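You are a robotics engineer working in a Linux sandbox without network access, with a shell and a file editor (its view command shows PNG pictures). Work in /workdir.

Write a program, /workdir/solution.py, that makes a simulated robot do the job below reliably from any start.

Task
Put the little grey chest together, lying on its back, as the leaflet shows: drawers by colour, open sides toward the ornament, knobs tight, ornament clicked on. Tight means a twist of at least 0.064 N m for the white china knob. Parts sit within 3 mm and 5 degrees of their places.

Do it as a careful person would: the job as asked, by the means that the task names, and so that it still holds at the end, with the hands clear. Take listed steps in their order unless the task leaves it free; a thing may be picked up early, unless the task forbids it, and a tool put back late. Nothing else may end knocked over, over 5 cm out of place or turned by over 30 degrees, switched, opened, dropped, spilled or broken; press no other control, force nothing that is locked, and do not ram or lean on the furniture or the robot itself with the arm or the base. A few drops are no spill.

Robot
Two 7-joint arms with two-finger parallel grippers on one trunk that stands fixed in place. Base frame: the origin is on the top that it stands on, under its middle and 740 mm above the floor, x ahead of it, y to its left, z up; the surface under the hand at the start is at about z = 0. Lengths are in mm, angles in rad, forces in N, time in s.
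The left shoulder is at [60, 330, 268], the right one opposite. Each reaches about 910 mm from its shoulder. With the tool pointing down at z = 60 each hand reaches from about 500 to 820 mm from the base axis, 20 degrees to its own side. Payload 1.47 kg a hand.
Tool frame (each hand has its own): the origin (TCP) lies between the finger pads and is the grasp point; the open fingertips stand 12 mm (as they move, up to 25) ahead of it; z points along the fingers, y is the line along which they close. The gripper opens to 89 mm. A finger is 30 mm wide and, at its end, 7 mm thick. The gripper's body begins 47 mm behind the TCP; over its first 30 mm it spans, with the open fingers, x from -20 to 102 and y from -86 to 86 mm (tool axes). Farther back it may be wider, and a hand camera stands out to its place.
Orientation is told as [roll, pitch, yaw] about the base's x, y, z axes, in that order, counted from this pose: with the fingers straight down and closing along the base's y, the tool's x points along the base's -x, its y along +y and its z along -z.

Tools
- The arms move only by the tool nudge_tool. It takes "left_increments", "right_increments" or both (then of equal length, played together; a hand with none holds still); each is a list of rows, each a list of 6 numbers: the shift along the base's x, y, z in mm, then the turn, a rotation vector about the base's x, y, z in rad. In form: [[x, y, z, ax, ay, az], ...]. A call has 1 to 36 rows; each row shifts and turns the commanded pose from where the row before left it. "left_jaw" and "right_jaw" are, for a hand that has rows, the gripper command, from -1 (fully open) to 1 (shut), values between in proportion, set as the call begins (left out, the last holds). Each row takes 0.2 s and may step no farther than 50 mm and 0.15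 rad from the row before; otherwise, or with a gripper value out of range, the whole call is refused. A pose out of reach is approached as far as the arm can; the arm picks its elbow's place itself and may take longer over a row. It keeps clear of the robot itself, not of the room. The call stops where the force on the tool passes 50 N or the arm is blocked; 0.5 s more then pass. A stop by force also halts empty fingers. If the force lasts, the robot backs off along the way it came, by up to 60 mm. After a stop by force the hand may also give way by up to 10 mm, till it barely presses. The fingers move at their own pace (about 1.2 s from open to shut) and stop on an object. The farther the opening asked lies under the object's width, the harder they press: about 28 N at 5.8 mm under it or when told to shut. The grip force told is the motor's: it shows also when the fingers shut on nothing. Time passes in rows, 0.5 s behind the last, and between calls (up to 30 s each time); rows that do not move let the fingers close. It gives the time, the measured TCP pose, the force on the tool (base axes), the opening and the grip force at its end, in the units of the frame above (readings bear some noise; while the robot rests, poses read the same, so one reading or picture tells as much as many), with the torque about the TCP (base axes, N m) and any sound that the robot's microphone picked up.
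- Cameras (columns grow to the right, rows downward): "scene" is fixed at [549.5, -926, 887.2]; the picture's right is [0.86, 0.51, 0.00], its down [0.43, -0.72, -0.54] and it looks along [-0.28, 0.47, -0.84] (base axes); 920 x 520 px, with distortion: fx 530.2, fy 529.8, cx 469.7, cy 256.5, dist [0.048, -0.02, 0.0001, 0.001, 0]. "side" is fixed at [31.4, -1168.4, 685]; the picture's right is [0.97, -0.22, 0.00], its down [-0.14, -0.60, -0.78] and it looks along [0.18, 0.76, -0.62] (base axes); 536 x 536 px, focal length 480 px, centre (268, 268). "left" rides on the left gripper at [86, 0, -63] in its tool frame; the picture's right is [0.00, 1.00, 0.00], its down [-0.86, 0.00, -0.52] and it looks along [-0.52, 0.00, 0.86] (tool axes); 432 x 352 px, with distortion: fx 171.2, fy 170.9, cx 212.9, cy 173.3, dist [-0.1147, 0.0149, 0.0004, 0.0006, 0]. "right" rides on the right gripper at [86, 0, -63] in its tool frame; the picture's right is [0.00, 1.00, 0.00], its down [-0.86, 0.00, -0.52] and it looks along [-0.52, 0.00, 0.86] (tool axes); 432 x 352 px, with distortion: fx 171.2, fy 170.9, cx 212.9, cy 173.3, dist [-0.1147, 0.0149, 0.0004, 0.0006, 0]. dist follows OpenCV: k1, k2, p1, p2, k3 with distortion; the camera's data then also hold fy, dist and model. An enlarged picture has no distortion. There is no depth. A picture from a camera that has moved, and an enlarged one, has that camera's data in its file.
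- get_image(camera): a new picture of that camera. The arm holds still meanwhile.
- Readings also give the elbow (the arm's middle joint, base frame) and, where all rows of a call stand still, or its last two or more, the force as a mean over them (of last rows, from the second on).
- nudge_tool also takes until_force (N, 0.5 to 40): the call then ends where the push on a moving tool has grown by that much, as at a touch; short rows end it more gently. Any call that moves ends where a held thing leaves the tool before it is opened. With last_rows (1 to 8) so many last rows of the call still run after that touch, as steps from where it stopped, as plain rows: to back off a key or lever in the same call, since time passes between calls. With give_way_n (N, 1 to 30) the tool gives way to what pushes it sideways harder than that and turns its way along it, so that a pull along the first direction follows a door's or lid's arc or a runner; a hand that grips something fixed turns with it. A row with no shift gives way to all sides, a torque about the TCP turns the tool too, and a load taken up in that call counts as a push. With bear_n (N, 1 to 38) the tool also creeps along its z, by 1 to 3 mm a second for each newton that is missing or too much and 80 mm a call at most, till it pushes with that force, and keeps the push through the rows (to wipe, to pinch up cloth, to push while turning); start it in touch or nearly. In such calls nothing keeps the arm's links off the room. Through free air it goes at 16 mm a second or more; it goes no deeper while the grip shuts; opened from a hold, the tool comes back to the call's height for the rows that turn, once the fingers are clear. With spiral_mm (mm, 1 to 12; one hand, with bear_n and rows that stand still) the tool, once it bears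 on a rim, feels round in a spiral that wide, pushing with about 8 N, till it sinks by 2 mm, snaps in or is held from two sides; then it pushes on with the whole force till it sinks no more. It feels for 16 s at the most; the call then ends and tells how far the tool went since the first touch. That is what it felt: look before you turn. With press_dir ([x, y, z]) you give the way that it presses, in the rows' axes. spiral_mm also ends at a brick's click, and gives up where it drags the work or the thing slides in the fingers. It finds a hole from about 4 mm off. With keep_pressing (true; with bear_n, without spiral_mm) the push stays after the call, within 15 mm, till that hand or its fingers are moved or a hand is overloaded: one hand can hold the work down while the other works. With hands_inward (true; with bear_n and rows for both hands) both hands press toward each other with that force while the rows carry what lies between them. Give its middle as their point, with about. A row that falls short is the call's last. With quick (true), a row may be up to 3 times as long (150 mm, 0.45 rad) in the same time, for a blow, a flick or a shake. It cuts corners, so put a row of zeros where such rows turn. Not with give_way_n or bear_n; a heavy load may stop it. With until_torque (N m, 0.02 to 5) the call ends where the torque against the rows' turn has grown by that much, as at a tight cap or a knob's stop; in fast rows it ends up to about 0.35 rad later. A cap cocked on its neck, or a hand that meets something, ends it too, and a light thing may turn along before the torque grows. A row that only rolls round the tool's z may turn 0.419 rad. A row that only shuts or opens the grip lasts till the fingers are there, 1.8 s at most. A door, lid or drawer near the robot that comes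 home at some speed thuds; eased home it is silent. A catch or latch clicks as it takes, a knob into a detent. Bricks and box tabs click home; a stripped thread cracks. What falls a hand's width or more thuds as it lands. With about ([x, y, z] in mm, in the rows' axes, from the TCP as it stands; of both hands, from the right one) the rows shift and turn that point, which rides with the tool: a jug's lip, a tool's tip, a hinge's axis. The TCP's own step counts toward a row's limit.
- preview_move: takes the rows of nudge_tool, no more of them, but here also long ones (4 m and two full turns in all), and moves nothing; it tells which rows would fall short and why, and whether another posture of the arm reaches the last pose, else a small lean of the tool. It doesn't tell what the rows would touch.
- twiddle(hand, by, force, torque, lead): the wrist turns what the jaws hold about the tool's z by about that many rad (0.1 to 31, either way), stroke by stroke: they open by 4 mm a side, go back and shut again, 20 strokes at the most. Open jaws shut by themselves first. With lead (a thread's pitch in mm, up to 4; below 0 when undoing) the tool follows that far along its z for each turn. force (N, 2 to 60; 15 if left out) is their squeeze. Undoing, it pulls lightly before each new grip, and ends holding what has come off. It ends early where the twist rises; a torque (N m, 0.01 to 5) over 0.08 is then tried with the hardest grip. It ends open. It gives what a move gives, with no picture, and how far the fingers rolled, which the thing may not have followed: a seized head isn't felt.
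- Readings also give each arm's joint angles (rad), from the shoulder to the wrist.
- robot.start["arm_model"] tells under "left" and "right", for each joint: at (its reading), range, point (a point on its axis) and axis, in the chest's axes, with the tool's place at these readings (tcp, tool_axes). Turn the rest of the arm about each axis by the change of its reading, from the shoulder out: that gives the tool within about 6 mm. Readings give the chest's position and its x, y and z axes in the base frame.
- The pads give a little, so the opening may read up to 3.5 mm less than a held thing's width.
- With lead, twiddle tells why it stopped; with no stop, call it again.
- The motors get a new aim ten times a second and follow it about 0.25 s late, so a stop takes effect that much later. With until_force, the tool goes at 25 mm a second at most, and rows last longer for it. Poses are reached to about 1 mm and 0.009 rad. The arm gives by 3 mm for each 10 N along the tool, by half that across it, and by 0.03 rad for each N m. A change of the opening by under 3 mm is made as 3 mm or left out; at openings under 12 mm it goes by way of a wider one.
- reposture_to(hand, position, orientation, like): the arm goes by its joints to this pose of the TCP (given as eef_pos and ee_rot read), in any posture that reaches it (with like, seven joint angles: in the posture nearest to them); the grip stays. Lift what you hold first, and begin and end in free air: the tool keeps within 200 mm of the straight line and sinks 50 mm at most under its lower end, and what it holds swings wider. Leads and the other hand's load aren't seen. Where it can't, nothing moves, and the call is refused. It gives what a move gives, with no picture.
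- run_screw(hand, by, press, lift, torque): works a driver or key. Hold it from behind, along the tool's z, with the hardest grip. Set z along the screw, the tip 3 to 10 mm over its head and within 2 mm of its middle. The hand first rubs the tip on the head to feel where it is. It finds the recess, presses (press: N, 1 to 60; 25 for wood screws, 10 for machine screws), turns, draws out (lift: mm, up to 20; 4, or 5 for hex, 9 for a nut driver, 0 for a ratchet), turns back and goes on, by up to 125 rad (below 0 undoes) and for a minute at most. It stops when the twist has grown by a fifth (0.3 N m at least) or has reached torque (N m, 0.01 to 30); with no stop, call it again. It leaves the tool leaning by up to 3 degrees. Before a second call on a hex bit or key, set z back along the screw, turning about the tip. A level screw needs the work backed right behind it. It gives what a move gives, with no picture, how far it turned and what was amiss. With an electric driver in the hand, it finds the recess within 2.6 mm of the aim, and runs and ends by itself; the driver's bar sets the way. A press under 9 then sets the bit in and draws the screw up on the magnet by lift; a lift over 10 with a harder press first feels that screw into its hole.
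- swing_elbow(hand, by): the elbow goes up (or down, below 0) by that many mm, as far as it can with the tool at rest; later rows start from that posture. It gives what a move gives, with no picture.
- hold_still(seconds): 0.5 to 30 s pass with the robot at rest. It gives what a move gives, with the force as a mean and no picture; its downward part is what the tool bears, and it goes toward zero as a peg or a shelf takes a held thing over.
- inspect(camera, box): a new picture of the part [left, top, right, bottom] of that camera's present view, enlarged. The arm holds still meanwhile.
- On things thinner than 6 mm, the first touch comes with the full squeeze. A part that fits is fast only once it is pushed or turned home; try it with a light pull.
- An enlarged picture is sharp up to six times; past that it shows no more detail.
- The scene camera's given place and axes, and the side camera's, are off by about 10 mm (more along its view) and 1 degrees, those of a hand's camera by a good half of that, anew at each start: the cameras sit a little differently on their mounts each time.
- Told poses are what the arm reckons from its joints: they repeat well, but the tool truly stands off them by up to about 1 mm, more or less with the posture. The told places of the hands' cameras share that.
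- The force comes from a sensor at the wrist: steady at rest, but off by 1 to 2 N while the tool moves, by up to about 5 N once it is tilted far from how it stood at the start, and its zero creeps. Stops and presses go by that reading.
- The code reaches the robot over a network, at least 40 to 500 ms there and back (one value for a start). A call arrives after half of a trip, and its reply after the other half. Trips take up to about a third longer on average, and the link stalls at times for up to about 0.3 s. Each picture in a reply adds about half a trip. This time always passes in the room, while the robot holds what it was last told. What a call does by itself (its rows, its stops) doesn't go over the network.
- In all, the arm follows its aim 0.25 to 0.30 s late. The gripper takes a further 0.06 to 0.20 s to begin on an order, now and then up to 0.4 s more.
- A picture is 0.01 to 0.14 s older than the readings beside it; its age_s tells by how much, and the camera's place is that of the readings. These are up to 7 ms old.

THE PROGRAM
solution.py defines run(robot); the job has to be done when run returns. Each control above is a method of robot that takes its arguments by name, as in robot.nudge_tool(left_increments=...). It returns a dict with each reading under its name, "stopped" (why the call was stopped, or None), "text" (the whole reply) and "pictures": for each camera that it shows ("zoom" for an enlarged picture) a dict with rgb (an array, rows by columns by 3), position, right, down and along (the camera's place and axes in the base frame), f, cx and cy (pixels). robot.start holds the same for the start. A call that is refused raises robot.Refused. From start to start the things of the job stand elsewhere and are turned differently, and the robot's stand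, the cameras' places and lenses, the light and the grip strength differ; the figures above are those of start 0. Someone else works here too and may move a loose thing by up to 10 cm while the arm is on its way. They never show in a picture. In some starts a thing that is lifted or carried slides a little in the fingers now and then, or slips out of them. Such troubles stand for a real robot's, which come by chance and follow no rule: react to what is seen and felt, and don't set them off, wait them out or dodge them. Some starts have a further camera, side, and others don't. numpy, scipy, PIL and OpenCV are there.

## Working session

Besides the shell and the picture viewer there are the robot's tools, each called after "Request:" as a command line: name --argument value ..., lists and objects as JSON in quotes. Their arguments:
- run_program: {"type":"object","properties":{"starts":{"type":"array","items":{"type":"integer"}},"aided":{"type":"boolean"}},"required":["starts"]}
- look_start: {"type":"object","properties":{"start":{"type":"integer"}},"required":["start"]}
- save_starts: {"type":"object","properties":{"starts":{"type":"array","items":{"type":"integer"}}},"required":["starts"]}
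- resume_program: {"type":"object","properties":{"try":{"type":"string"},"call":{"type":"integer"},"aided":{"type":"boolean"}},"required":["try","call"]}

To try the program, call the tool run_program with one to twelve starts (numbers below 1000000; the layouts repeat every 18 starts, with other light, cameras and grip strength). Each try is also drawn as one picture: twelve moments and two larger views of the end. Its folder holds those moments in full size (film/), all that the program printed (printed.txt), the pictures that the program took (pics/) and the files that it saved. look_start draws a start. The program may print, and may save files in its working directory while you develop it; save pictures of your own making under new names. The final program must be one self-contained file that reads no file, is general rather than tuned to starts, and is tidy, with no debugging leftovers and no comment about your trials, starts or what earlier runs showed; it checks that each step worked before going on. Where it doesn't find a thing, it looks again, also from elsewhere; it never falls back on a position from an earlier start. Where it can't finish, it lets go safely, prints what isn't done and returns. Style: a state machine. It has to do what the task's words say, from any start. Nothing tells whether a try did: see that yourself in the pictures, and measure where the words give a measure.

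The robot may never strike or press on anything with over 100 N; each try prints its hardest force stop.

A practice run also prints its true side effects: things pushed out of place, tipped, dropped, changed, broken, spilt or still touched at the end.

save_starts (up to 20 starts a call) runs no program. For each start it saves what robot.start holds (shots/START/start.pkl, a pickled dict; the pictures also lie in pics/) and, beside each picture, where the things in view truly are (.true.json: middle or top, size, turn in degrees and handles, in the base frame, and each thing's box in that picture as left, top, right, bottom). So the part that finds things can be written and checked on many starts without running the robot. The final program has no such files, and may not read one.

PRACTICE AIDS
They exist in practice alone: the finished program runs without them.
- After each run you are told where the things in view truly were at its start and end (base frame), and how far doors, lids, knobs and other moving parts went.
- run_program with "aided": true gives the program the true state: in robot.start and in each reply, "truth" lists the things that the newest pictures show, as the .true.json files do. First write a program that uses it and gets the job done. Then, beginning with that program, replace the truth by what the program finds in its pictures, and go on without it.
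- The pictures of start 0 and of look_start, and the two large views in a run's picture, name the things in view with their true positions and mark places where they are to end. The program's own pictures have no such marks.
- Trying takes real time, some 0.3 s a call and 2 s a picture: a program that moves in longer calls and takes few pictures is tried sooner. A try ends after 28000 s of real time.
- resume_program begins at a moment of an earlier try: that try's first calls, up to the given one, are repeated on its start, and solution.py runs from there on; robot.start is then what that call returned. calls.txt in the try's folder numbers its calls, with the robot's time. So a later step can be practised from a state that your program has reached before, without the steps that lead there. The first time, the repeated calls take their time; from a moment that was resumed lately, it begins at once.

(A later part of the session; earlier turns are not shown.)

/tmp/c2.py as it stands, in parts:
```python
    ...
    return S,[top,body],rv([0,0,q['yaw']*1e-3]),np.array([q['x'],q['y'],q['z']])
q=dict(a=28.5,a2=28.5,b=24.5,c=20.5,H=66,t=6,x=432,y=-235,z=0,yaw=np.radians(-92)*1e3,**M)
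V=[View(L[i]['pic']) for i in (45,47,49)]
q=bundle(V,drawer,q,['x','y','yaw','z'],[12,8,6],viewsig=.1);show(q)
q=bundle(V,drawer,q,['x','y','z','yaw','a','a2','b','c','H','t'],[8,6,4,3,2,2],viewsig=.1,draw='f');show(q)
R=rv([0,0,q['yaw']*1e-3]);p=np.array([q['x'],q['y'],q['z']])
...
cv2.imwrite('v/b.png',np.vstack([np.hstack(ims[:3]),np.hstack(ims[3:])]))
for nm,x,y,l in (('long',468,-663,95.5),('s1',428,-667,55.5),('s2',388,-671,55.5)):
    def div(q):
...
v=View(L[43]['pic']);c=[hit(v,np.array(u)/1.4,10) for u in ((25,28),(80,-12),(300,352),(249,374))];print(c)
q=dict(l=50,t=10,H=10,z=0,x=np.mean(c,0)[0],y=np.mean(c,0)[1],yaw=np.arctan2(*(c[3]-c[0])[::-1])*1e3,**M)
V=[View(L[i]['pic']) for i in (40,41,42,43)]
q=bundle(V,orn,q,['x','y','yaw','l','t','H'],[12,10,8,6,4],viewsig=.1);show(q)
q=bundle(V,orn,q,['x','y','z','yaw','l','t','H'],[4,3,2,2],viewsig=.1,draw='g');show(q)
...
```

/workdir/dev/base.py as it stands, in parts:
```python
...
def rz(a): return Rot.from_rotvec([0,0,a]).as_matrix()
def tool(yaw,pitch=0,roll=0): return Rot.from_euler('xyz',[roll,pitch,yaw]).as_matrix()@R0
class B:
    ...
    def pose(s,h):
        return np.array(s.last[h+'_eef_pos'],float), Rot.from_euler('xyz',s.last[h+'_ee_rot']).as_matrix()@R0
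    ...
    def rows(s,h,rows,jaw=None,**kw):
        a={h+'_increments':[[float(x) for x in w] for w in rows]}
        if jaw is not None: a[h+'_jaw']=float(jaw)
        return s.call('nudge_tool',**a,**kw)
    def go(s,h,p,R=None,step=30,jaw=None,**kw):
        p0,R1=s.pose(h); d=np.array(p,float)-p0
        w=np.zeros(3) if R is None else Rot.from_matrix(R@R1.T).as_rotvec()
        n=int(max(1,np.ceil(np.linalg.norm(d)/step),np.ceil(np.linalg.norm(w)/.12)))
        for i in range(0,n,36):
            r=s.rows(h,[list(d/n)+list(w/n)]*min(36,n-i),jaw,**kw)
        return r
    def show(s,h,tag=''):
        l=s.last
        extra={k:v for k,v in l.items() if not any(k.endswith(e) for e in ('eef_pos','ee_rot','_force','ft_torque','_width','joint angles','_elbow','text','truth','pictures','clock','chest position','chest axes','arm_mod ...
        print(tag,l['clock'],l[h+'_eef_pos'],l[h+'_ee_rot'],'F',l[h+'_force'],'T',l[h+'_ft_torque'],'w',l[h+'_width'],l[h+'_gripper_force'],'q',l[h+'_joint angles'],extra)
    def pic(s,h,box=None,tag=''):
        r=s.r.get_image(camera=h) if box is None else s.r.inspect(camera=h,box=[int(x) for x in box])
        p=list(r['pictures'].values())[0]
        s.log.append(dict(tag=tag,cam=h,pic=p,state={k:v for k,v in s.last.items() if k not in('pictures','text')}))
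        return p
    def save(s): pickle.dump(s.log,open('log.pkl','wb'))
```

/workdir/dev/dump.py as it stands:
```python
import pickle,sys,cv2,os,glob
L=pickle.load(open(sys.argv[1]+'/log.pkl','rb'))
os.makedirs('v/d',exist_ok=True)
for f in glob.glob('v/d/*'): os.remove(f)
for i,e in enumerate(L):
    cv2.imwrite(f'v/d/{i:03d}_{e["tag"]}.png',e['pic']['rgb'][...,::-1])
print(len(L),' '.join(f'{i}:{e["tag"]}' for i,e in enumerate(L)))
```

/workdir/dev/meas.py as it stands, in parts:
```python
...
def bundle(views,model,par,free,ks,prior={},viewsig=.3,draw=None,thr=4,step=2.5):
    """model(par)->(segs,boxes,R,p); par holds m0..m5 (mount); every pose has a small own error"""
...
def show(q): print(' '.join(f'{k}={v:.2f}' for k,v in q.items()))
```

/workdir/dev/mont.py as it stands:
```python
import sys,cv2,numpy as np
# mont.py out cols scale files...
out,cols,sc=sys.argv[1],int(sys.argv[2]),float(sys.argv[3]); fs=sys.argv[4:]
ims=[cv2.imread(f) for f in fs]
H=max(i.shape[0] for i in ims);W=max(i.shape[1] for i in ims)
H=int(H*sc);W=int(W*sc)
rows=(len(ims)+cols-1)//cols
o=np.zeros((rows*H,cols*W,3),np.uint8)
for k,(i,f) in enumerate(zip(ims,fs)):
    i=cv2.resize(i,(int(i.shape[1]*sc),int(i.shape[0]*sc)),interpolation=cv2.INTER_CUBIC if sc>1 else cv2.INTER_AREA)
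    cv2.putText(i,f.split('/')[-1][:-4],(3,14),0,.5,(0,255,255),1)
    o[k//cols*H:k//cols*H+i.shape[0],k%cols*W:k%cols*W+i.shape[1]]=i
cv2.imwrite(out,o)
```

View /workdir/v/a.png

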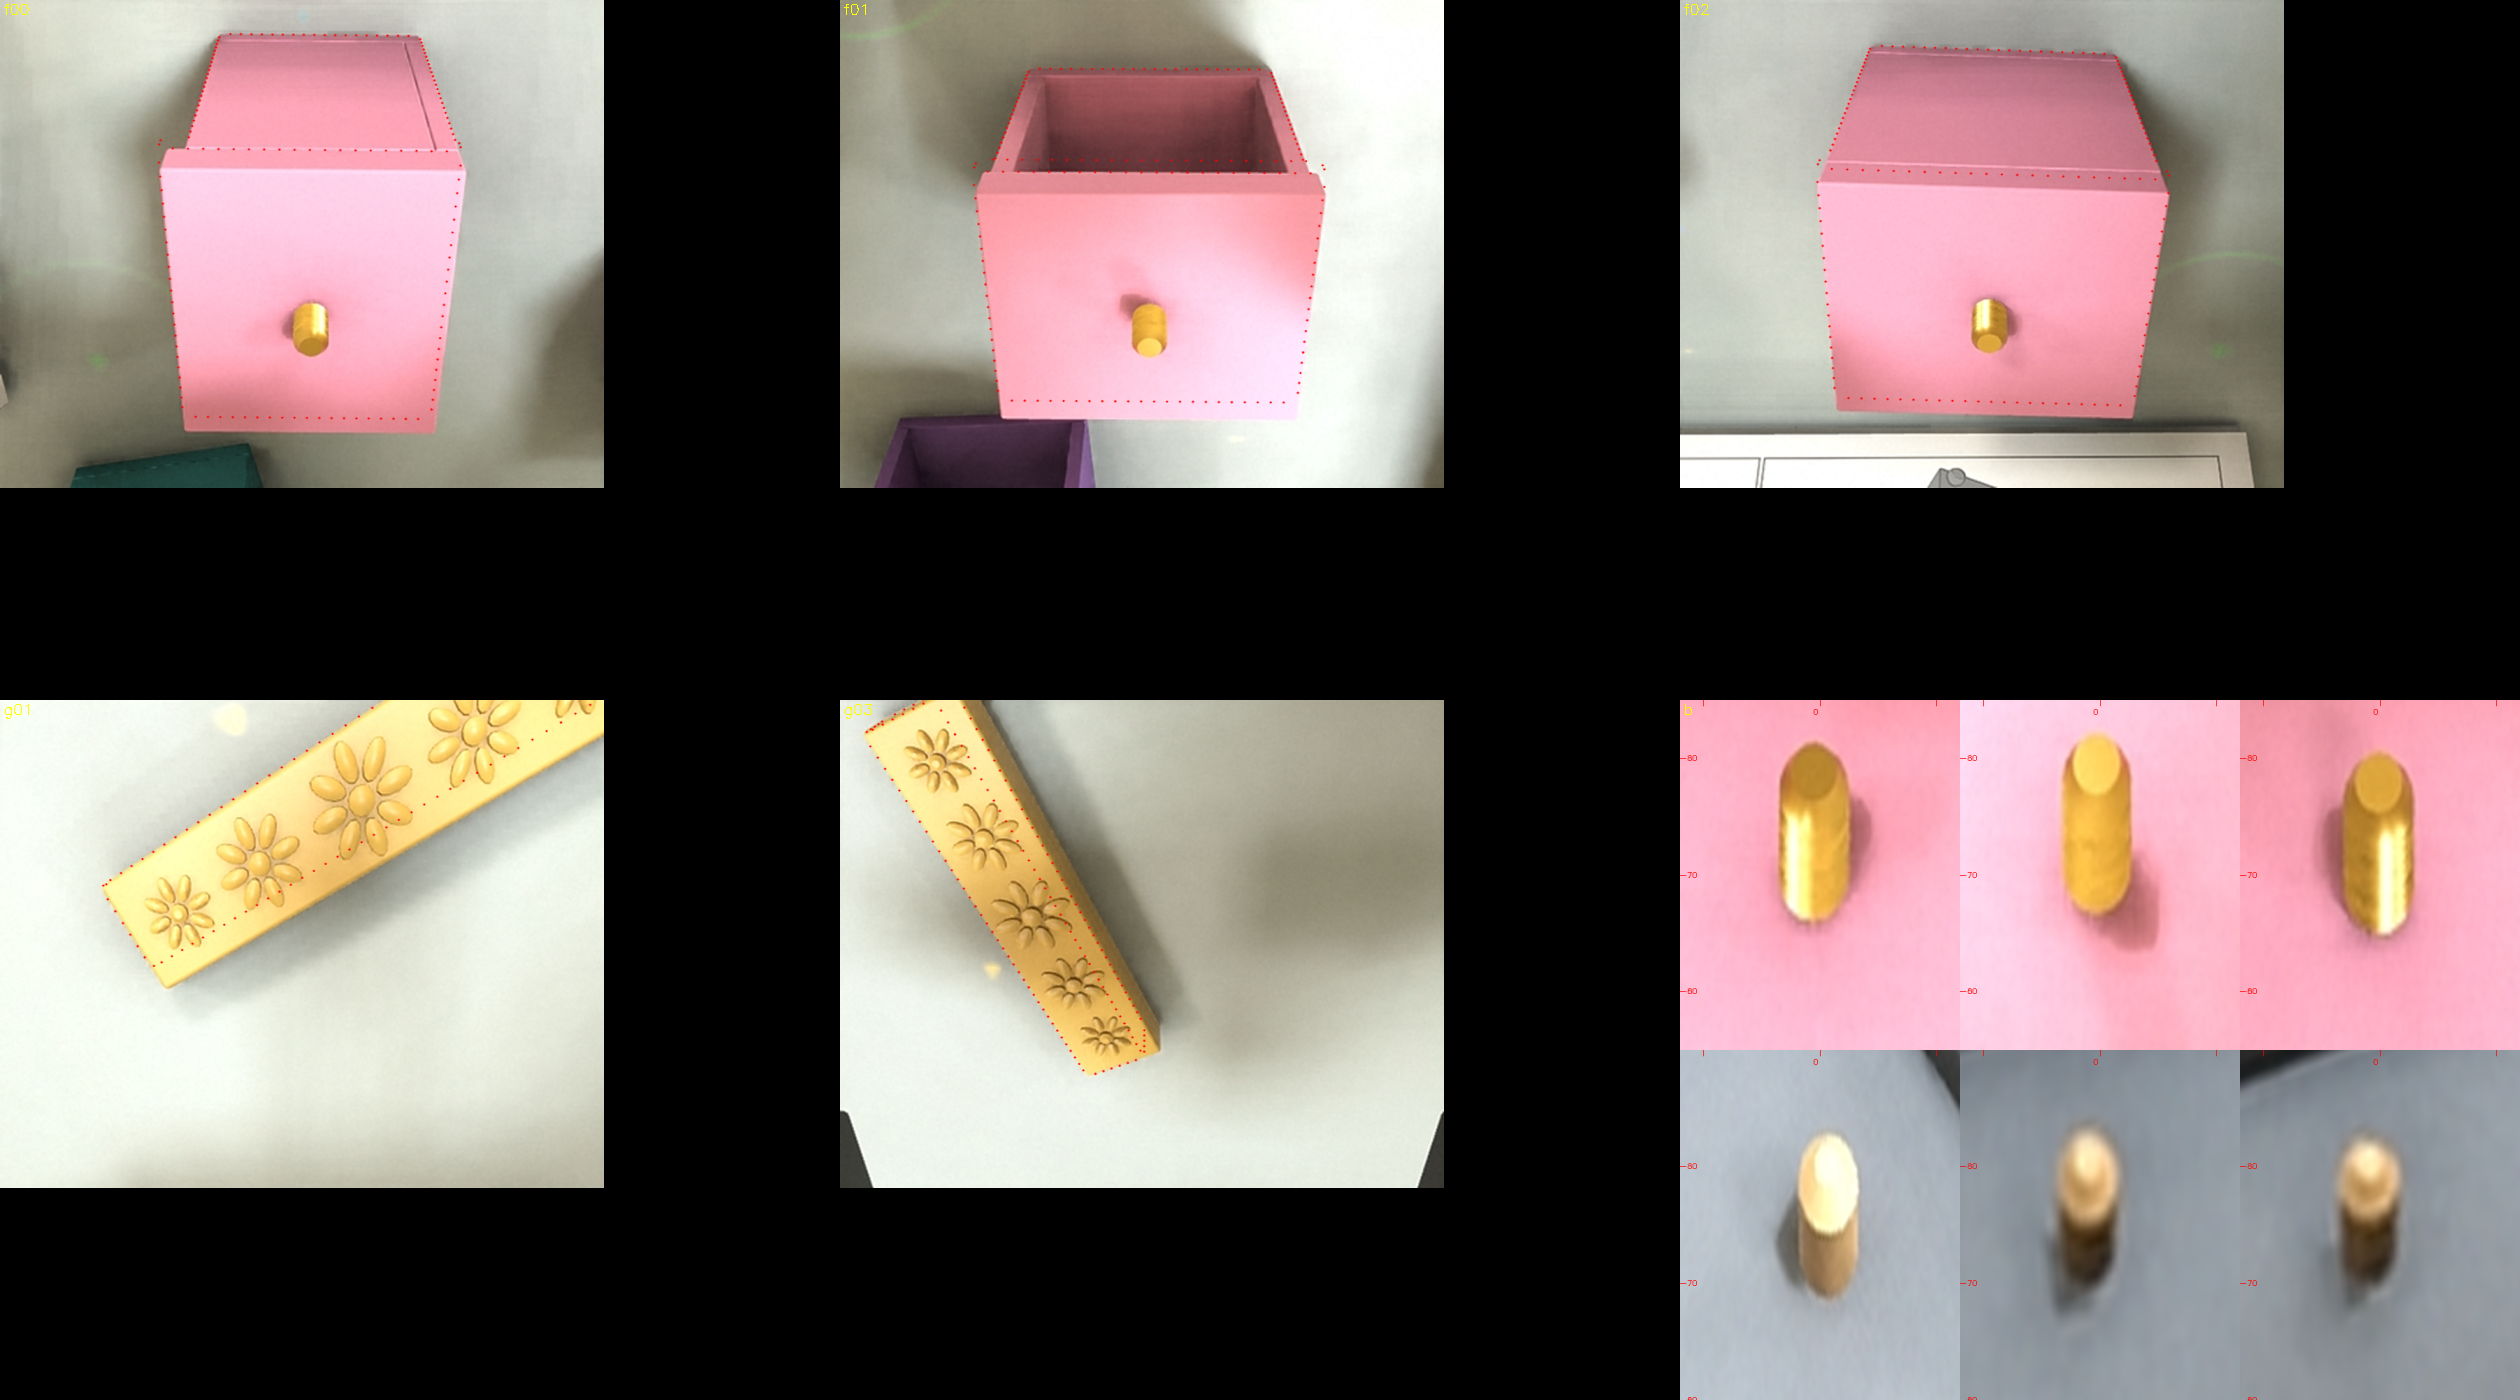

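```bash
cd /workdir; python3 - <<'E'
s=open('/tmp/c2.py').read()
s=s.replace("H=66,t=6,x=432,y=-235,z=0","H=66,t=6,x=432,y=-235,z=3").replace("q=bundle(V,drawer,q,['x','y','yaw','z'],[12,8,6],viewsig=.1);show(q)","q=bundle(V,drawer,q,['x','y','yaw','z','H'],[6,5,4],viewsig=.1);show(q)").replace("[8,6,4,3,2,2],viewsig=.1,draw='f'","[4,3,2,2],viewsig=.1,draw='f'")
s=s.replace("q=dict(l=50,t=10,H=10,z=0,x=np.mean(c,0)[0],y=np.mean(c,0)[1],yaw=np.arctan2(*(c[3]-c[0])[::-1])*1e3,**M)","q=dict(l=50,t=11,H=11,z=2.5,x=43.1,y=-705.5,yaw=-1080.7,**M)").replace("[12,10,8,6,4]","[5,4]")
s=s.replace("for nm,x,y,l in (('long',468,-663,95.5),('s1',428,-667,55.5),('s2',388,-671,55.5)):","for nm,x,y,l in ():")
open('/tmp/c2.py','w').write(s)
E
python3 /tmp/c2.py | sed 's/ m0=.*//'; python3 dev/mont.py v/a.png 3 .5 v/f0[012].png v/g0[13].png v/c.png
```

```text
n 478 med|r| 0.711 view err rms [0.04 0.04 0.   0.07 0.06 0.01]
a=28.50 a2=28.50 b=24.50 c=20.50 H=68.40 t=6.00 x=431.43 y=-235.04 z=3.79 yaw=-1602.81
n 482 med|r| 0.177 view err rms [0.04 0.03 0.01 0.03 0.06 0.  ]
a=28.20 a2=28.11 b=24.14 c=21.26 H=69.34 t=7.86 x=431.11 y=-234.96 z=3.19 yaw=-1610.65
[array([   9.42364498, -666.43569125]), array([  21.46064263, -657.9351015 ]), array([  70.76181573, -747.91908486]), array([  57.14567484, -756.84070164])]
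n 468 med|r| 0.25 view err rms [0.02 0.02 0.01 0.02 0.03 0.01]
l=49.67 t=10.77 H=11.41 z=2.50 x=42.97 y=-705.46 yaw=-1081.52
n 455 med|r| 0.136 view err rms [0. 0. 0. 0. 0. 0.]
l=49.76 t=10.69 H=12.15 z=1.32 x=42.87 y=-705.66 yaw=-1080.56
```

View /workdir/v/a.png

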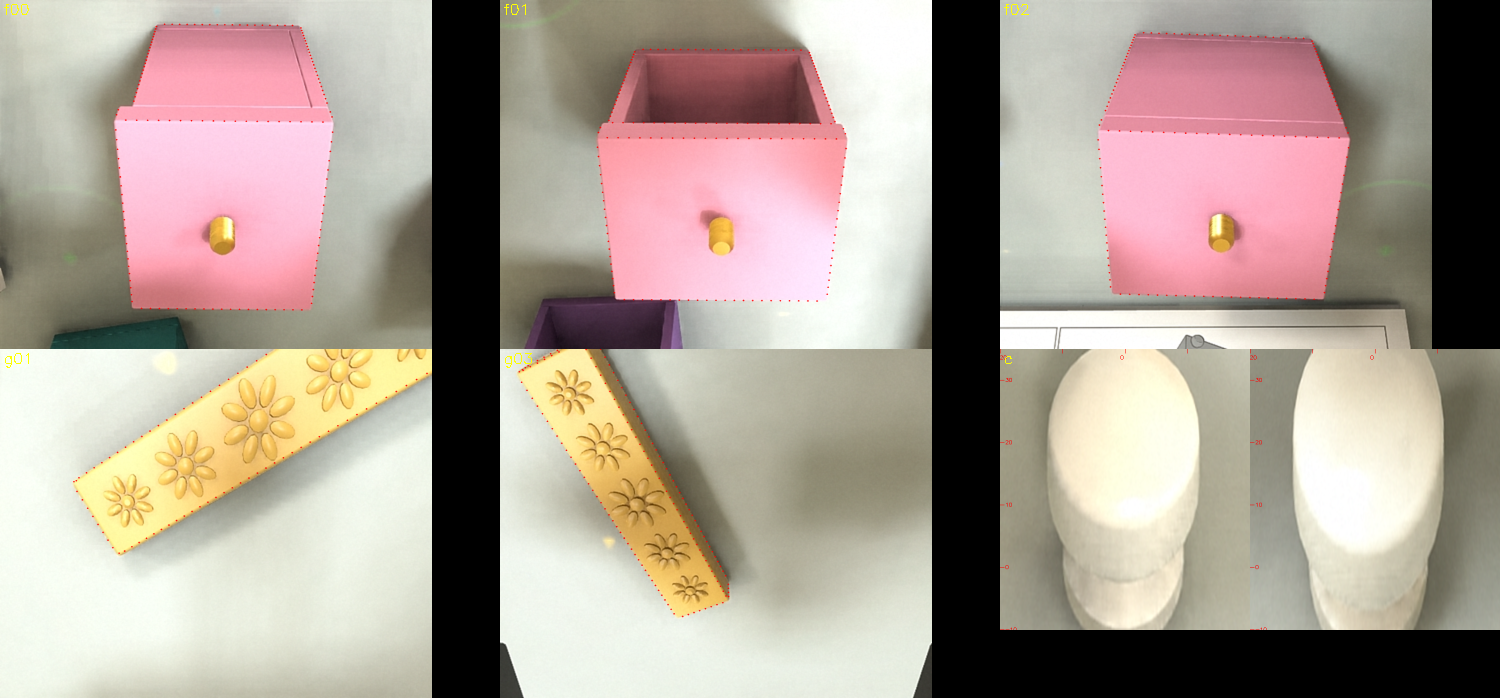

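```bash
cd /workdir
cat dev/base.py > solution.py; cat >> solution.py <<'E'
def tip(w): return 12+np.sqrt(55**2-(w/2-8.9)**2)-42.04
def jaw(w): return 1-2*w/88.8
def run(robot):
    b=B(robot); h='right'
    def exact(p,R,n=5):
        b.go(h,p,R)
        for i in range(n):
            p0,R1=b.pose(h); d=np.array(p)-p0; w=Rot.from_matrix(R@R1.T).as_rotvec()
            if np.linalg.norm(d[:2])<.3 and abs(w[2])<.003 and np.linalg.norm(w)<.006: break
            b.rows(h,[list(d*.7)+list(w*.7)])
        print('   exact',i,d.round(2),w.round(4))
    def T(name):
        return [(t['centre'],t['yaw'],t['tilt'],t['foot_top_z']) for t in b.last.get('truth',[]) if name in t['name']]
    def down(d,f=6,step=2):
        b.rows(h,[[0,0,-step,0,0,0]]*int(d/step),until_force=f); b.show(h,'down')
    c=np.array([320.76,-399.11,0]); cy=3.0512; Rc=rz(cy)
    b.go(h,[330,-640,260],tool(1.66))
    for (x,y),cx,yaw in (((467.25,-663.07),0,cy),((427.39,-666.8),32,cy-np.pi/2)):
        R=tool(-1.478+np.pi)
        b.go(h,[x,y,130],R,jaw=jaw(22)); b.show(h,'open22'); b.pic(h,None,'pre')
        exact([x,y,74-14+tip(6)],R)
        b.rows(h,[[0]*6],jaw=1); b.show(h,'grip'); b.pic(h,None,'grip'); b.pic(h,[130,20,300,160],'grip'); b.pic(h,[130,170,300,310],'grip')
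        b.go(h,[x,y,200],step=15); b.show(h,'lift'); b.pic(h,None,'lift')
        t=c+Rc@[cx,0,0]; R=tool(yaw)
        b.go(h,t+[0,0,200],R); exact(t+[0,0,72+4+52+tip(6)],R); b.show(h,'above')
        b.pic(h,None,'above'); b.pic(h,[160,20,270,110],'above'); b.pic('scene',[400,150,600,330],'above')
        down(12,4,1); print(T('divider'),T('chest'))
        down(64,6); b.pic('scene',[400,150,600,330],'in'); print(T('divider'),T('chest'))
        b.rows(h,[[0]*6],jaw=jaw(16)); b.show(h,'open')
        b.go(h,b.pose(h)[0]+[0,0,90]); b.pic(h,None,'done');  print(T('divider'),T('chest'))
    b.save()
E
```

```text
(no output)
```

Request:
run_program --starts '[6]' --aided true

```text
start 6: the program ran to its end; ended at 89 s after 59 calls; force stops 0; side effects: none; picture: runs/007_start6/film.png
truly, at the start (base frame, mm): little grey chest middle [321.0, -406.0, 39.0], turned 175.0 degrees; long divider middle [468.0, -663.0, 41.0], turned -85.0 degrees; short divider middle [388.0, -671.0, 41.0], turned -85.0 degrees; short divider middle [428.0, -667.0, 41.0], turned -85.0 degrees; small pink drawer middle [432.0, -235.0, 40.0], turned -92.0 degrees; small yellow drawer middle [222.0, -240.0, 40.0], turned 31.0 degrees; small green drawer middle [310.0, -83.0, 40.0], turned 109.0 degrees; small teal drawer middle [478.0, -108.0, 40.0], turned 10.0 degrees; small blue drawer middle [107.0, -173.0, 40.0], turned -64.0 degrees; small purple drawer middle [327.0, -185.0, 40.0], turned -89.0 degrees; white china knob middle [121.0, -463.0, 13.0], turned -85.0 degrees; white china knob middle [168.0, -641.0, 13.0], turned 35.0 degrees; white china knob middle [210.0, -567.0, 13.0], turned 166.0 degrees; white china knob middle [397.0, -566.0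, 13.0], turned 109.0 degrees; white china knob middle [276.0, -570.0, 13.0], turned 78.0 degrees; white china knob middle [350.0, -758.0, 13.0], turned -36.0 degrees
truly, at the end (base frame, mm): little grey chest middle [321.0, -406.0, 39.0], turned 175.0 degrees; long divider middle [322.0, -399.0, 38.0], turned -5.0 degrees; short divider middle [387.0, -670.0, 41.0], turned -85.0 degrees; short divider middle [290.0, -396.0, 38.0], turned -95.0 degrees; small pink drawer middle [432.0, -235.0, 40.0], turned -92.0 degrees; small yellow drawer middle [222.0, -240.0, 40.0], turned 31.0 degrees; small green drawer middle [310.0, -83.0, 40.0], turned 109.0 degrees; small teal drawer middle [478.0, -108.0, 40.0], turned 10.0 degrees; small blue drawer middle [107.0, -173.0, 40.0], turned -64.0 degrees; small purple drawer middle [327.0, -185.0, 40.0], turned -89.0 degrees; white china knob middle [121.0, -463.0, 13.0], turned -85.0 degrees; white china knob middle [168.0, -641.0, 13.0], turned 35.0 degrees; white china knob middle [210.0, -567.0, 13.0], turned 166.0 degrees; white china knob middle [397.0, -566.0, 13.0], turned 109.0 degrees; white china knob middle [276.0, -570.0, 13.0], turned 78.0 degrees; white china knob middle [350.0, -758.0, 13.0], turned -36.0 degrees
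427.8, -666.9, 84.3] [0.0, 0.0, 1.66] F [-0.2, 0.1, 0.3] T [-0.04, -0.04, 0.01] w 6.0 27.1 q [-0.991, 0.305, 0.258, 2.11, -0.113, 0.738, 0.82] {'left_mean force': [-0.03, -0.06, -0.01], 'right_mean force': [-0.15, 0.14, 0.41], "right joints allow a turn about the tool's z of": [2.443, -4.538]}
lift 64.8 [426.5, -666.5, 200.0] [0.0, 0.0, 1.66] F [0.2, 0.0, -0.4] T [0.0, 0.04, 0.01] w 6.0 27.4 q [-0.988, 0.122, 0.255, 1.981, -0.035, 1.042, 0.764] {"right joints allow a turn about the tool's z of": [2.269, -3.84]}
   exact 3 [ 0.19 -0.02  0.94] [-0.0052 -0.0015  0.0024]
above 73.4 [288.7, -396.2, 151.7] [0.002, -0.005, 1.478] F [0.2, -0.1, -0.1] T [0.01, 0.03, 0.01] w 6.0 27.2 q [-0.73, -0.853, 0.456, 2.892, 0.387, 1.086, 1.056] {"right joints allow a turn about the tool's z of": [2.793, -5.585]}
down 78.6 [289.6, -396.4, 140.3] [0.0, -0.004, 1.48] F [0.7, -0.3, -0.2] T [0.01, -0.04, 0.03] w 6.0 27.3 q [-0.724, -0.827, 0.469, 2.915, 0.401, 1.037, 1.054] {"right joints allow a turn about the tool's z of": [2.618, -5.585]}
[([321.0, -399.0, 38.0], -5.0, 0, [5.0, 71.0]), ([387.0, -670.0, 41.0], -85.0, 0, [8.0, 74.0]), ([289.0, -396.0, 97.0], -95.0, 0, [64.0, 130.0])] [([321.0, -406.0, 39.0], 175.0, 0, [0.0, 78.0])]
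down 84.3 [289.6, -396.1, 96.1] [0.002, -0.004, 1.48] F [0.2, -0.1, 1.1] T [-0.04, -0.02, 0.03] w 6.0 27.1 q [-0.71, -0.695, 0.525, 2.986, 0.454, 0.834, 1.054] {'stopped': "stopped in row 24 (right hand): the force on the tool changed by as much as was asked; the commanded pose now lies on the row's line, as far along as the tool got", "right joints allow a turn about the tool's z of": [2.269, -5.236], 'stopped in row 24 (right hand)': "the force on the tool changed by as much as was asked; the commanded pose now lies on the row's line, as far along as the tool got"}
[([321.0, -399.0, 38.0], -5.0, 0, [5.0, 71.0]), ([387.0, -670.0, 41.0], -85.0, 0, [8.0, 74.0]), ([289.0, -396.0, 53.0], -95.0, 0, [20.0, 86.0])] [([321.0, -406.0, 39.0], 175.0, 0, [0.0, 78.0])]
open 86.3 [289.6, -396.2, 96.4] [0.0, -0.004, 1.48] F [-0.3, -0.3, 1.4] T [-0.02, -0.01, 0.01] w 16.0 0.0 q [-0.71, -0.696, 0.525, 2.986, 0.454, 0.836, 1.054] {'left_mean force': [-0.1, -0.04, 0.08], 'right_mean force': [-0.42, -0.06, 1.32], "right joints allow a turn about the tool's z of": [2.269, -5.236]}
[([322.0, -399.0, 38.0], -5.0, 0, [5.0, 71.0]), ([387.0, -670.0, 41.0], -85.0, 0, [8.0, 74.0]), ([290.0, -396.0, 38.0], -95.0, 0, [5.0, 71.0])] [([321.0, -406.0, 39.0], 175.0, 0, [0.0, 78.0])]
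```

```bash
cd /workdir; sed 's/ q \[.*//' runs/007_start6/printed.txt | cut -c1-170 | head -14; python3 dev/dump.py runs/007_start6; python3 dev/mont.py v/a.png 4 1 v/d/00[0-356]* v/d/01[1256]* v/d/009* v/d/019*; python3 dev/mont.py v/b.png 2 .8 v/d/00[78]* v/d/01[78]*
```

```text
open22 5.9 [467.1, -663.4, 129.2] [0.0, -0.003, 1.668] F [0.1, -0.1, 0.6] T [0.01, 0.01, 0.0] w 22.0 0.1
   exact 4 [-0.25  0.23 -0.56] [-0.0025 -0.0053  0.0036]
grip 15.3 [466.6, -662.8, 83.8] [-0.004, 0.0, 1.66] F [0.5, 0.1, 0.1] T [-0.02, -0.02, 0.02] w 6.0 26.7
lift 19.8 [467.7, -662.9, 200.8] [-0.002, 0.0, 1.66] F [0.1, -0.3, -0.3] T [0.06, 0.01, 0.0] w 6.0 26.9
   exact 4 [0.36 1.19 0.34] [0.     0.     0.0022]
above 30.8 [320.9, -398.9, 153.2] [0.0, 0.0, 3.057] F [0.1, 0.2, -0.5] T [-0.03, 0.01, 0.01] w 6.0 27.6
down 36.1 [321.2, -399.3, 140.8] [0.0, 0.0, 3.054] F [0.2, 0.1, 0.1] T [-0.03, 0.03, -0.05] w 6.0 27.7
[([321.0, -399.0, 98.0], -5.0, 0, [65.0, 131.0]), ([387.0, -670.0, 41.0], -85.0, 0, [8.0, 74.0]), ([427.0, -667.0, 41.0], -85.0, 0, [8.0, 74.0])] [([321.0, -406.0, 39.0],
down 43.4 [321.1, -399.2, 80.7] [0.0, 0.0, 3.056] F [-0.1, 0.1, 0.6] T [0.02, 0.02, -0.05] w 6.0 27.4
[([321.0, -399.0, 38.0], -5.0, 0, [5.0, 71.0]), ([387.0, -670.0, 41.0], -85.0, 0, [8.0, 74.0]), ([427.0, -667.0, 41.0], -85.0, 0, [8.0, 74.0])] [([321.0, -406.0, 39.0], 1
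open 45.5 [321.2, -399.2, 80.7] [0.0, 0.0, 3.056] F [0.1, -0.1, 0.3] T [0.02, 0.02, 0.0] w 16.0 0.0
[([321.0, -399.0, 38.0], -5.0, 0, [5.0, 71.0]), ([387.0, -670.0, 41.0], -85.0, 0, [8.0, 74.0]), ([427.0, -667.0, 41.0], -85.0, 0, [8.0, 74.0])] [([321.0, -406.0, 39.0], 1
open22 51.0 [427.9, -666.5, 130.3] [0.003, -0.007, 1.663] F [-0.1, 0.2, 0.4] T [-0.03, 0.0, 0.02] w 22.0 0.1
   exact 4 [0.59 0.   0.54] [-0.0048 -0.0025 -0.0014]
20 0:pre 1:grip 2:grip 3:grip 4:lift 5:above 6:above 7:above 8:in 9:done 10:pre 11:grip 12:grip 13:grip 14:lift 15:above 16:above 17:above 18:in 19:done
```

View /workdir/v/a.png

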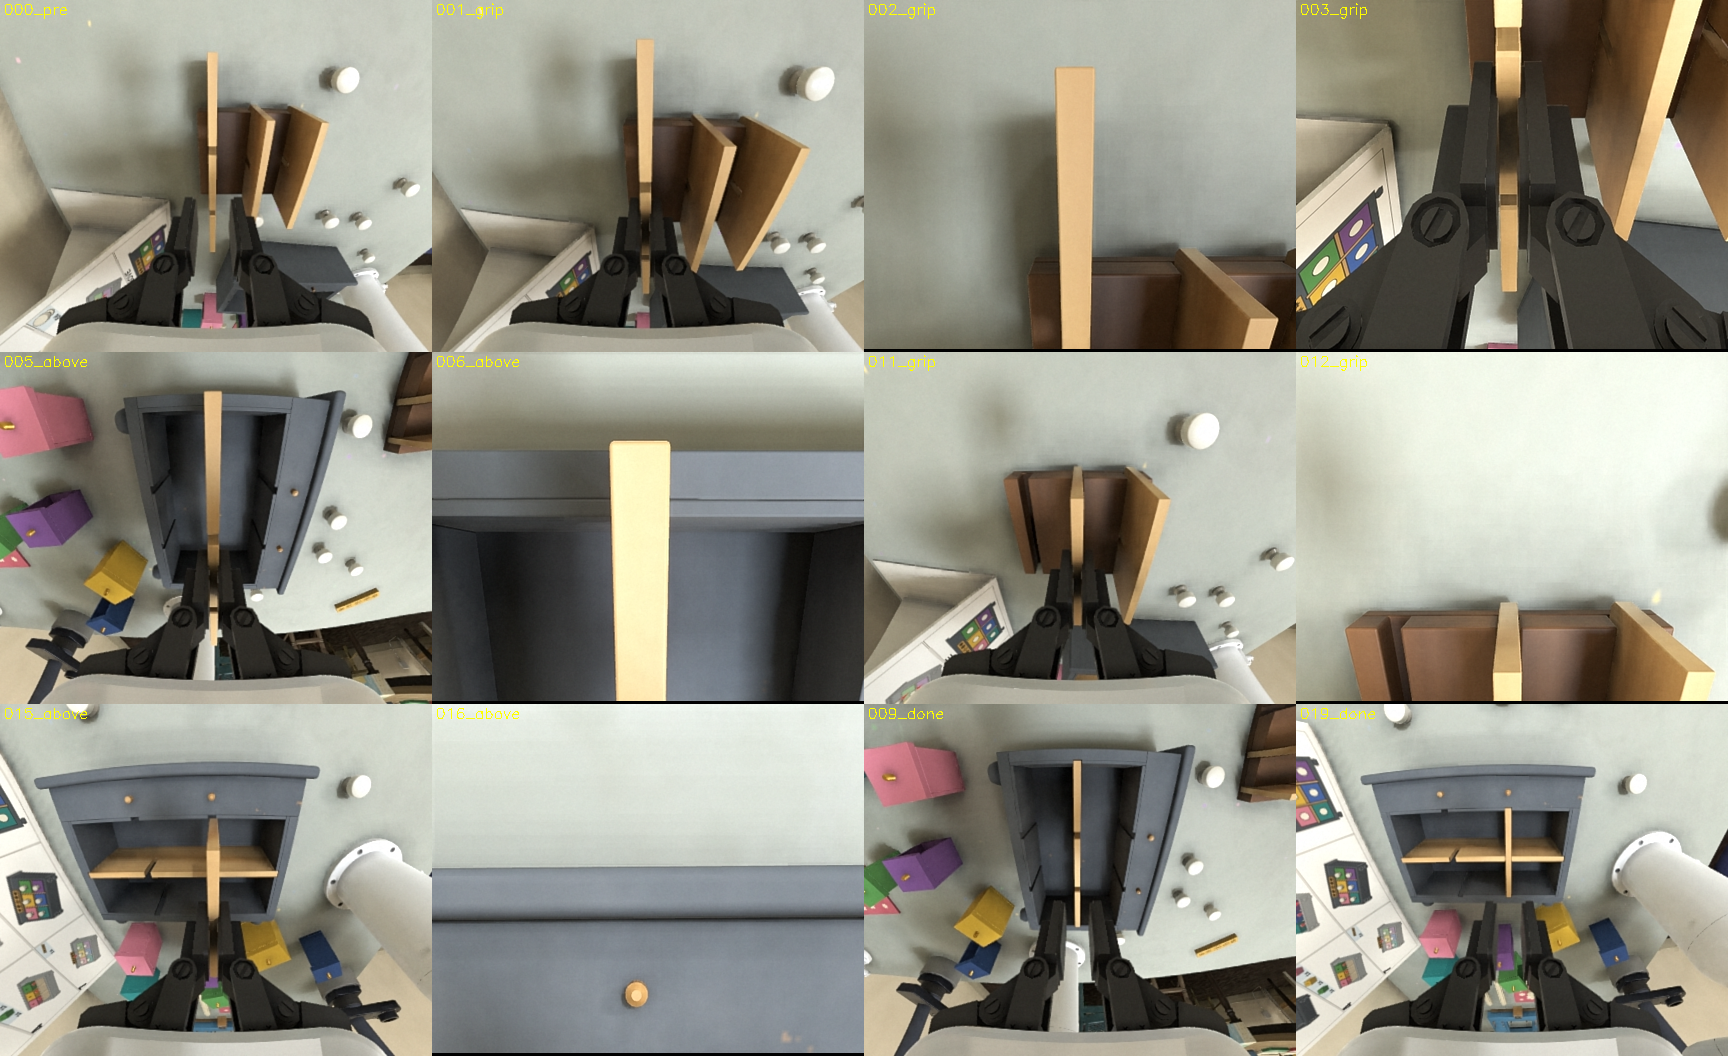

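View /workdir/v/b.png

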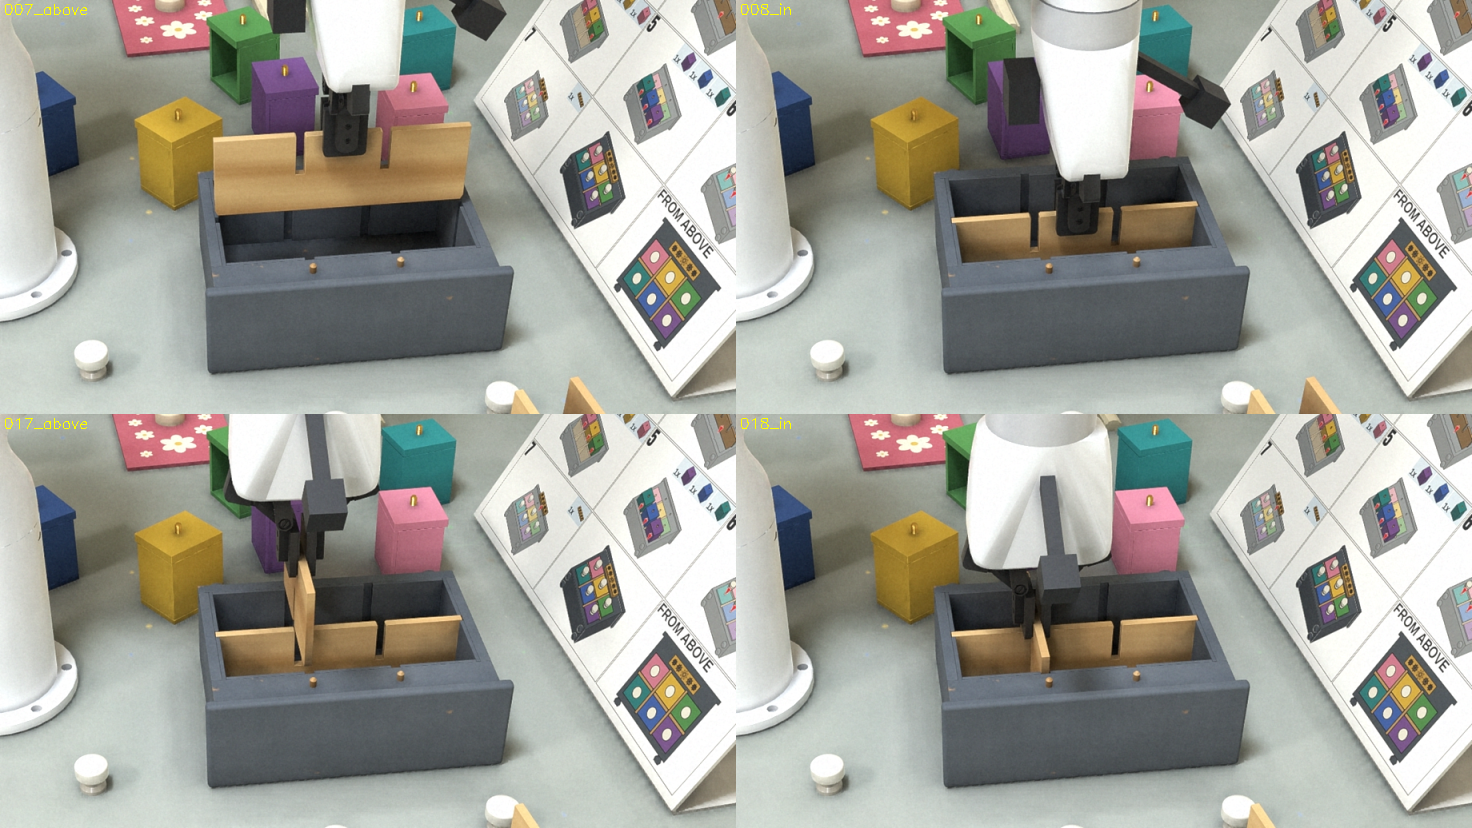

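```bash
cd /workdir; tail -3 runs/007_start6/calls.txt; cat >> dev/base.py <<'E'
    def exact(s,h,p,R,n=5):
        s.go(h,p,R)
        for i in range(n):
            p0,R1=s.pose(h); d=np.array(p)-p0; w=Rot.from_matrix(R@R1.T).as_rotvec()
            if np.linalg.norm(d[:2])<.35 and abs(w[2])<.004 and np.linalg.norm(w)<.008: break
            s.rows(h,[list(d*.7)+list(w*.7)])
        print('   exact',i,d.round(2),w.round(4))
    def T(s,*names):
        print('   truth',[{k:v for k,v in t.items() if k not in('size','box')} for t in s.last.get('truth',[]) if any(n in t['name'] for n in names) and np.hypot(t['centre'][0]-321,t['centre'][1]+400)<130])
    def down(s,h,d,f=6,step=2):
        s.rows(h,[[0,0,-step,0,0,0]]*int(d/step),until_force=f); s.show(h,'down')
def tip(w): return 12+np.sqrt(55**2-(w/2-8.9)**2)-42.04
def jaw(w): return 1-2*w/88.8
E
sed -i "s/extra={k:v for k,v in l.items() if not any/extra={k:v for k,v in l.items() if 'joints allow' not in k and 'mean force' not in k and not k.startswith('stopped in') and not any/" dev/base.py
cat dev/base.py > solution.py; cat >> solution.py <<'E'
def run(robot):
    b=B(robot); h='right'
    c=np.array([320.76,-399.11,0]); cy=3.0512; Rc=rz(cy)
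    b.go(h,b.pose(h)[0]*[1,1,0]+[0,0,200])
    for (x,y),cx,yaw in (((387.3,-670.5),-32,cy-np.pi/2),):
        R=tool(-1.478+np.pi)
        b.go(h,[x,y,200],R,jaw=jaw(22))
        b.exact(h,[x,y,74-14+tip(6)],R)
        b.rows(h,[[0]*6],jaw=1); b.show(h,'grip')
        b.go(h,[x,y,200],step=15)
        t=c+Rc@[cx,0,0]; R=tool(yaw)
        b.go(h,t+[0,0,200],R); b.exact(h,t+[0,0,72+4+52+tip(6)],R)
        b.down(h,12,4,1); b.down(h,64,6)
        b.rows(h,[[0]*6],jaw=jaw(16))
        b.go(h,b.pose(h)[0]+[0,0,100]); b.T('divider','chest')
    # pink drawer, gripped across its width
    R=tool(-1.6106+np.pi*1.5); x,y=431.1,-235.0
    b.go(h,[x,y,200],R,jaw=jaw(72)); b.exact(h,[x,y,70-12+tip(57)],R)
    b.rows(h,[[0]*6],jaw=1); b.show(h,'grip'); b.pic(h,None,'dgrip'); b.pic(h,[120,130,310,300],'dgrip')
    b.go(h,[x,y,200],step=15); b.show(h,'lift')
    t=c+Rc@[-64,28,0]; R=tool(cy+np.pi*1.5-2*np.pi)
    b.go(h,t+[0,0,200],R); b.exact(h,t+[0,0,71+4+58+tip(57)],R); b.pic(h,None,'dabove'); b.pic(h,[120,130,310,300],'dabove'); b.pic('scene',[400,150,600,330],'above')
    b.down(h,12,4,1); b.T('pink'); b.down(h,64,6); b.T('pink'); b.pic('scene',[400,150,600,330],'in')
    b.rows(h,[[0]*6],jaw=jaw(66)); b.go(h,b.pose(h)[0]+[0,0,60]); b.T('pink','chest'); b.pic(h,None,'ddone')
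    # knob
    x,y=276,-570; R=tool(1.5)
    b.go(h,[x,y,160],R,jaw=jaw(45)); b.exact(h,[x,y,25-13+tip(24)],R)
    b.rows(h,[[0]*6],jaw=1); b.show(h,'grip'); b.pic(h,[160,170,270,260],'kgrip')
    b.go(h,[x,y,160],step=15); b.show(h,'lift'); b.pic(h,[160,170,270,260],'klift'); b.pic('scene',[400,230,520,330],'klift')
    b.go(h,t+[0,0,160],R); b.exact(h,t+[0,0,84+4+12+tip(24)],R); b.pic(h,[160,160,270,250],'kabove'); b.pic('scene',[450,180,600,290],'kabove')
    b.down(h,20,4,1); b.T('knob'); b.pic(h,[160,160,270,250],'kon'); b.pic('scene',[450,180,600,290],'kon')
    b.rows(h,[[0]*6]); b.show(h)
    b.save()
E
```

```text
57 86.3 s nudge_tool
58 87.8 s nudge_tool
59 88.2 s get_image
```

Request:
resume_program --try "007_start6" --call 58 --aided true

```text
start 6: the program ran to its end; ended at 190 s after 61 calls; force stops 0; side effects: wc knob4 is still touched; picture: runs/008_start6/film.png
truly, at the start (base frame, mm): little grey chest middle [321.0, -406.0, 39.0], turned 175.0 degrees; long divider middle [468.0, -663.0, 41.0], turned -85.0 degrees; short divider middle [388.0, -671.0, 41.0], turned -85.0 degrees; short divider middle [428.0, -667.0, 41.0], turned -85.0 degrees; small pink drawer middle [432.0, -235.0, 40.0], turned -92.0 degrees; small yellow drawer middle [222.0, -240.0, 40.0], turned 31.0 degrees; small green drawer middle [310.0, -83.0, 40.0], turned 109.0 degrees; small teal drawer middle [478.0, -108.0, 40.0], turned 10.0 degrees; small blue drawer middle [107.0, -173.0, 40.0], turned -64.0 degrees; small purple drawer middle [327.0, -185.0, 40.0], turned -89.0 degrees; white china knob middle [121.0, -463.0, 13.0], turned -85.0 degrees; white china knob middle [168.0, -641.0, 13.0], turned 35.0 degrees; white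 china knob middle [210.0, -567.0, 13.0], turned 166.0 degrees; white china knob middle [397.0, -566.0, 13.0], turned 109.0 degrees; white china knob middle [276.0, -570.0, 13.0], turned 78.0 degrees; white china knob middle [350.0, -758.0, 13.0], turned -36.0 degrees
truly, at the end (base frame, mm): little grey chest middle [321.0, -406.0, 39.0], turned 175.0 degrees; long divider middle [321.0, -399.0, 38.0], turned -5.0 degrees; short divider middle [353.0, -402.0, 38.0], turned -95.0 degrees; short divider middle [290.0, -396.0, 38.0], turned -95.0 degrees; small pink drawer middle [382.0, -433.0, 45.0], turned 175.0 degrees; small yellow drawer middle [222.0, -240.0, 40.0], turned 31.0 degrees; small green drawer middle [310.0, -83.0, 40.0], turned 109.0 degrees; small teal drawer middle [478.0, -108.0, 40.0], turned 10.0 degrees; small blue drawer middle [107.0, -173.0, 40.0], turned -64.0 degrees; small purple drawer middle [327.0, -185.0, 40.0], turned -89.0 degrees; white china knob middle [121.0, -463.0, 13.0], turned -85.0 degrees; white china knob middle [168.0, -641.0, 13.0], turned 35.0 degrees; white china knob middle [210.0, -567.0, 13.0], turned 166.0 degrees; white china knob middle [397.0, -566.0, 13.0], turned 109.0 degrees; white china knob middle [382.0, -433.0, 96.0], turned 78.0 degrees; white china knob middle [350.0, -758.0, 13.0], turned -36.0 degrees
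p_z': [5.0, 71.0]}]
   exact 1 [-0.3   0.   -0.25] [-0.002  -0.0009 -0.0032]
grip 135.6 [431.1, -235.4, 79.7] [-0.002, 0.0, 3.105] F [-0.1, 0.0, 0.7] T [-0.02, 0.0, 0.0] w 56.4 27.6 q [-0.344, -0.024, 0.595, 2.55, 0.028, 0.613, 0.264] {}
lift 139.5 [430.9, -235.3, 199.5] [-0.002, 0.001, 3.105] F [0.0, -0.2, -0.5] T [0.01, 0.0, 0.0] w 56.4 27.1 q [-0.339, -0.305, 0.553, 2.393, 0.19, 1.018, 0.131] {}
   exact 1 [0.07 0.13 0.25] [-0.0027  0.0033  0.0024]
down 150.9 [382.1, -432.9, 142.1] [-0.003, -0.003, 1.478] F [0.0, -0.1, -0.2] T [-0.01, 0.0, 0.0] w 56.4 27.6 q [-0.798, -0.365, 0.487, 2.63, 0.23, 0.848, 1.171] {}
   truth [{'name': 'small pink drawer', 'centre': [382.0, -434.0, 102.0], 'yaw': 175.0, 'tilt': 0, 'foot_top_z': [63.0, 142.0]}]
down 157.2 [382.2, -432.7, 93.3] [0.004, -0.004, 1.48] F [0.0, 0.3, 0.5] T [-0.04, -0.06, 0.01] w 56.4 27.3 q [-0.815, -0.225, 0.524, 2.684, 0.187, 0.667, 1.213] {'stopped': "stopped in row 27 (right hand): the force on the tool changed by as much as was asked; the commanded pose now lies on the row's line, as far along as the tool got"}
   truth [{'name': 'small pink drawer', 'centre': [382.0, -434.0, 53.0], 'yaw': 175.0, 'tilt': 0, 'foot_top_z': [13.0, 93.0]}]
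   truth [{'name': 'little grey chest', 'centre': [321.0, -406.0, 39.0], 'yaw': 175.0, 'tilt': 0, 'foot_top_z': [0.0, 78.0]}, {'name': 'small pink drawer', 'centre': [382.0, -432.0, 45.0], 'yaw': 175.0, 'tilt': 0, 'foot_top_z': [5.0, 84.0]}]
   exact 4 [ 0.5   0.2  -0.03] [0.    0.    0.001]
grip 174.3 [275.6, -569.3, 37.0] [0.0, 0.0, 1.499] F [0.1, 0.2, 0.5] T [-0.01, 0.02, 0.01] w 23.6 28.3 q [-0.972, -0.063, 0.14, 2.779, 0.019, 0.426, 0.792] {}
lift 177.8 [276.0, -570.8, 160.6] [0.0, 0.002, 1.499] F [-0.2, 0.0, -0.1] T [-0.01, -0.02, 0.0] w 23.6 28.2 q [-0.99, -0.419, 0.148, 2.649, 0.075, 0.909, 0.742] {}
   exact 1 [ 0.17 -0.17 -0.13] [0.    0.    0.001]
down 187.5 [382.3, -432.5, 120.2] [0.0, 0.0, 1.499] F [-0.2, 0.4, 0.5] T [-0.01, 0.0, 0.01] w 23.6 28.3 q [-0.775, -0.304, 0.478, 2.658, 0.199, 0.764, 1.182] {'stopped': "stopped in row 8 (right hand): the force on the tool changed by as much as was asked; the commanded pose now lies on the row's line, as far along as the tool got"}
   truth [{'name': 'white china knob', 'centre': [382.0, -433.0, 96.0], 'yaw': 78.0, 'tilt': 1, 'foot_top_z': [83.0, 109.0]}]
 189.8 [382.4, -432.5, 120.1] [0.0, 0.0, 1.499] F [-0.1, 0.1, 0.2] T [0.0, 0.0, 0.01] w 23.6 27.7 q [-0.775, -0.304, 0.478, 2.658, 0.199, 0.764, 1.182] {}
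```

```bash
cd /workdir; python3 dev/dump.py runs/008_start6; python3 dev/mont.py v/a.png 4 1 v/d/00[0-3]* v/d/00[678]* v/d/010* ; python3 dev/mont.py v/b.png 2 .8 v/d/005* v/d/009* v/d/01[13]*
```

```text
14 0:dgrip 1:dgrip 2:dabove 3:dabove 4:above 5:in 6:ddone 7:kgrip 8:klift 9:klift 10:kabove 11:kabove 12:kon 13:kon
```

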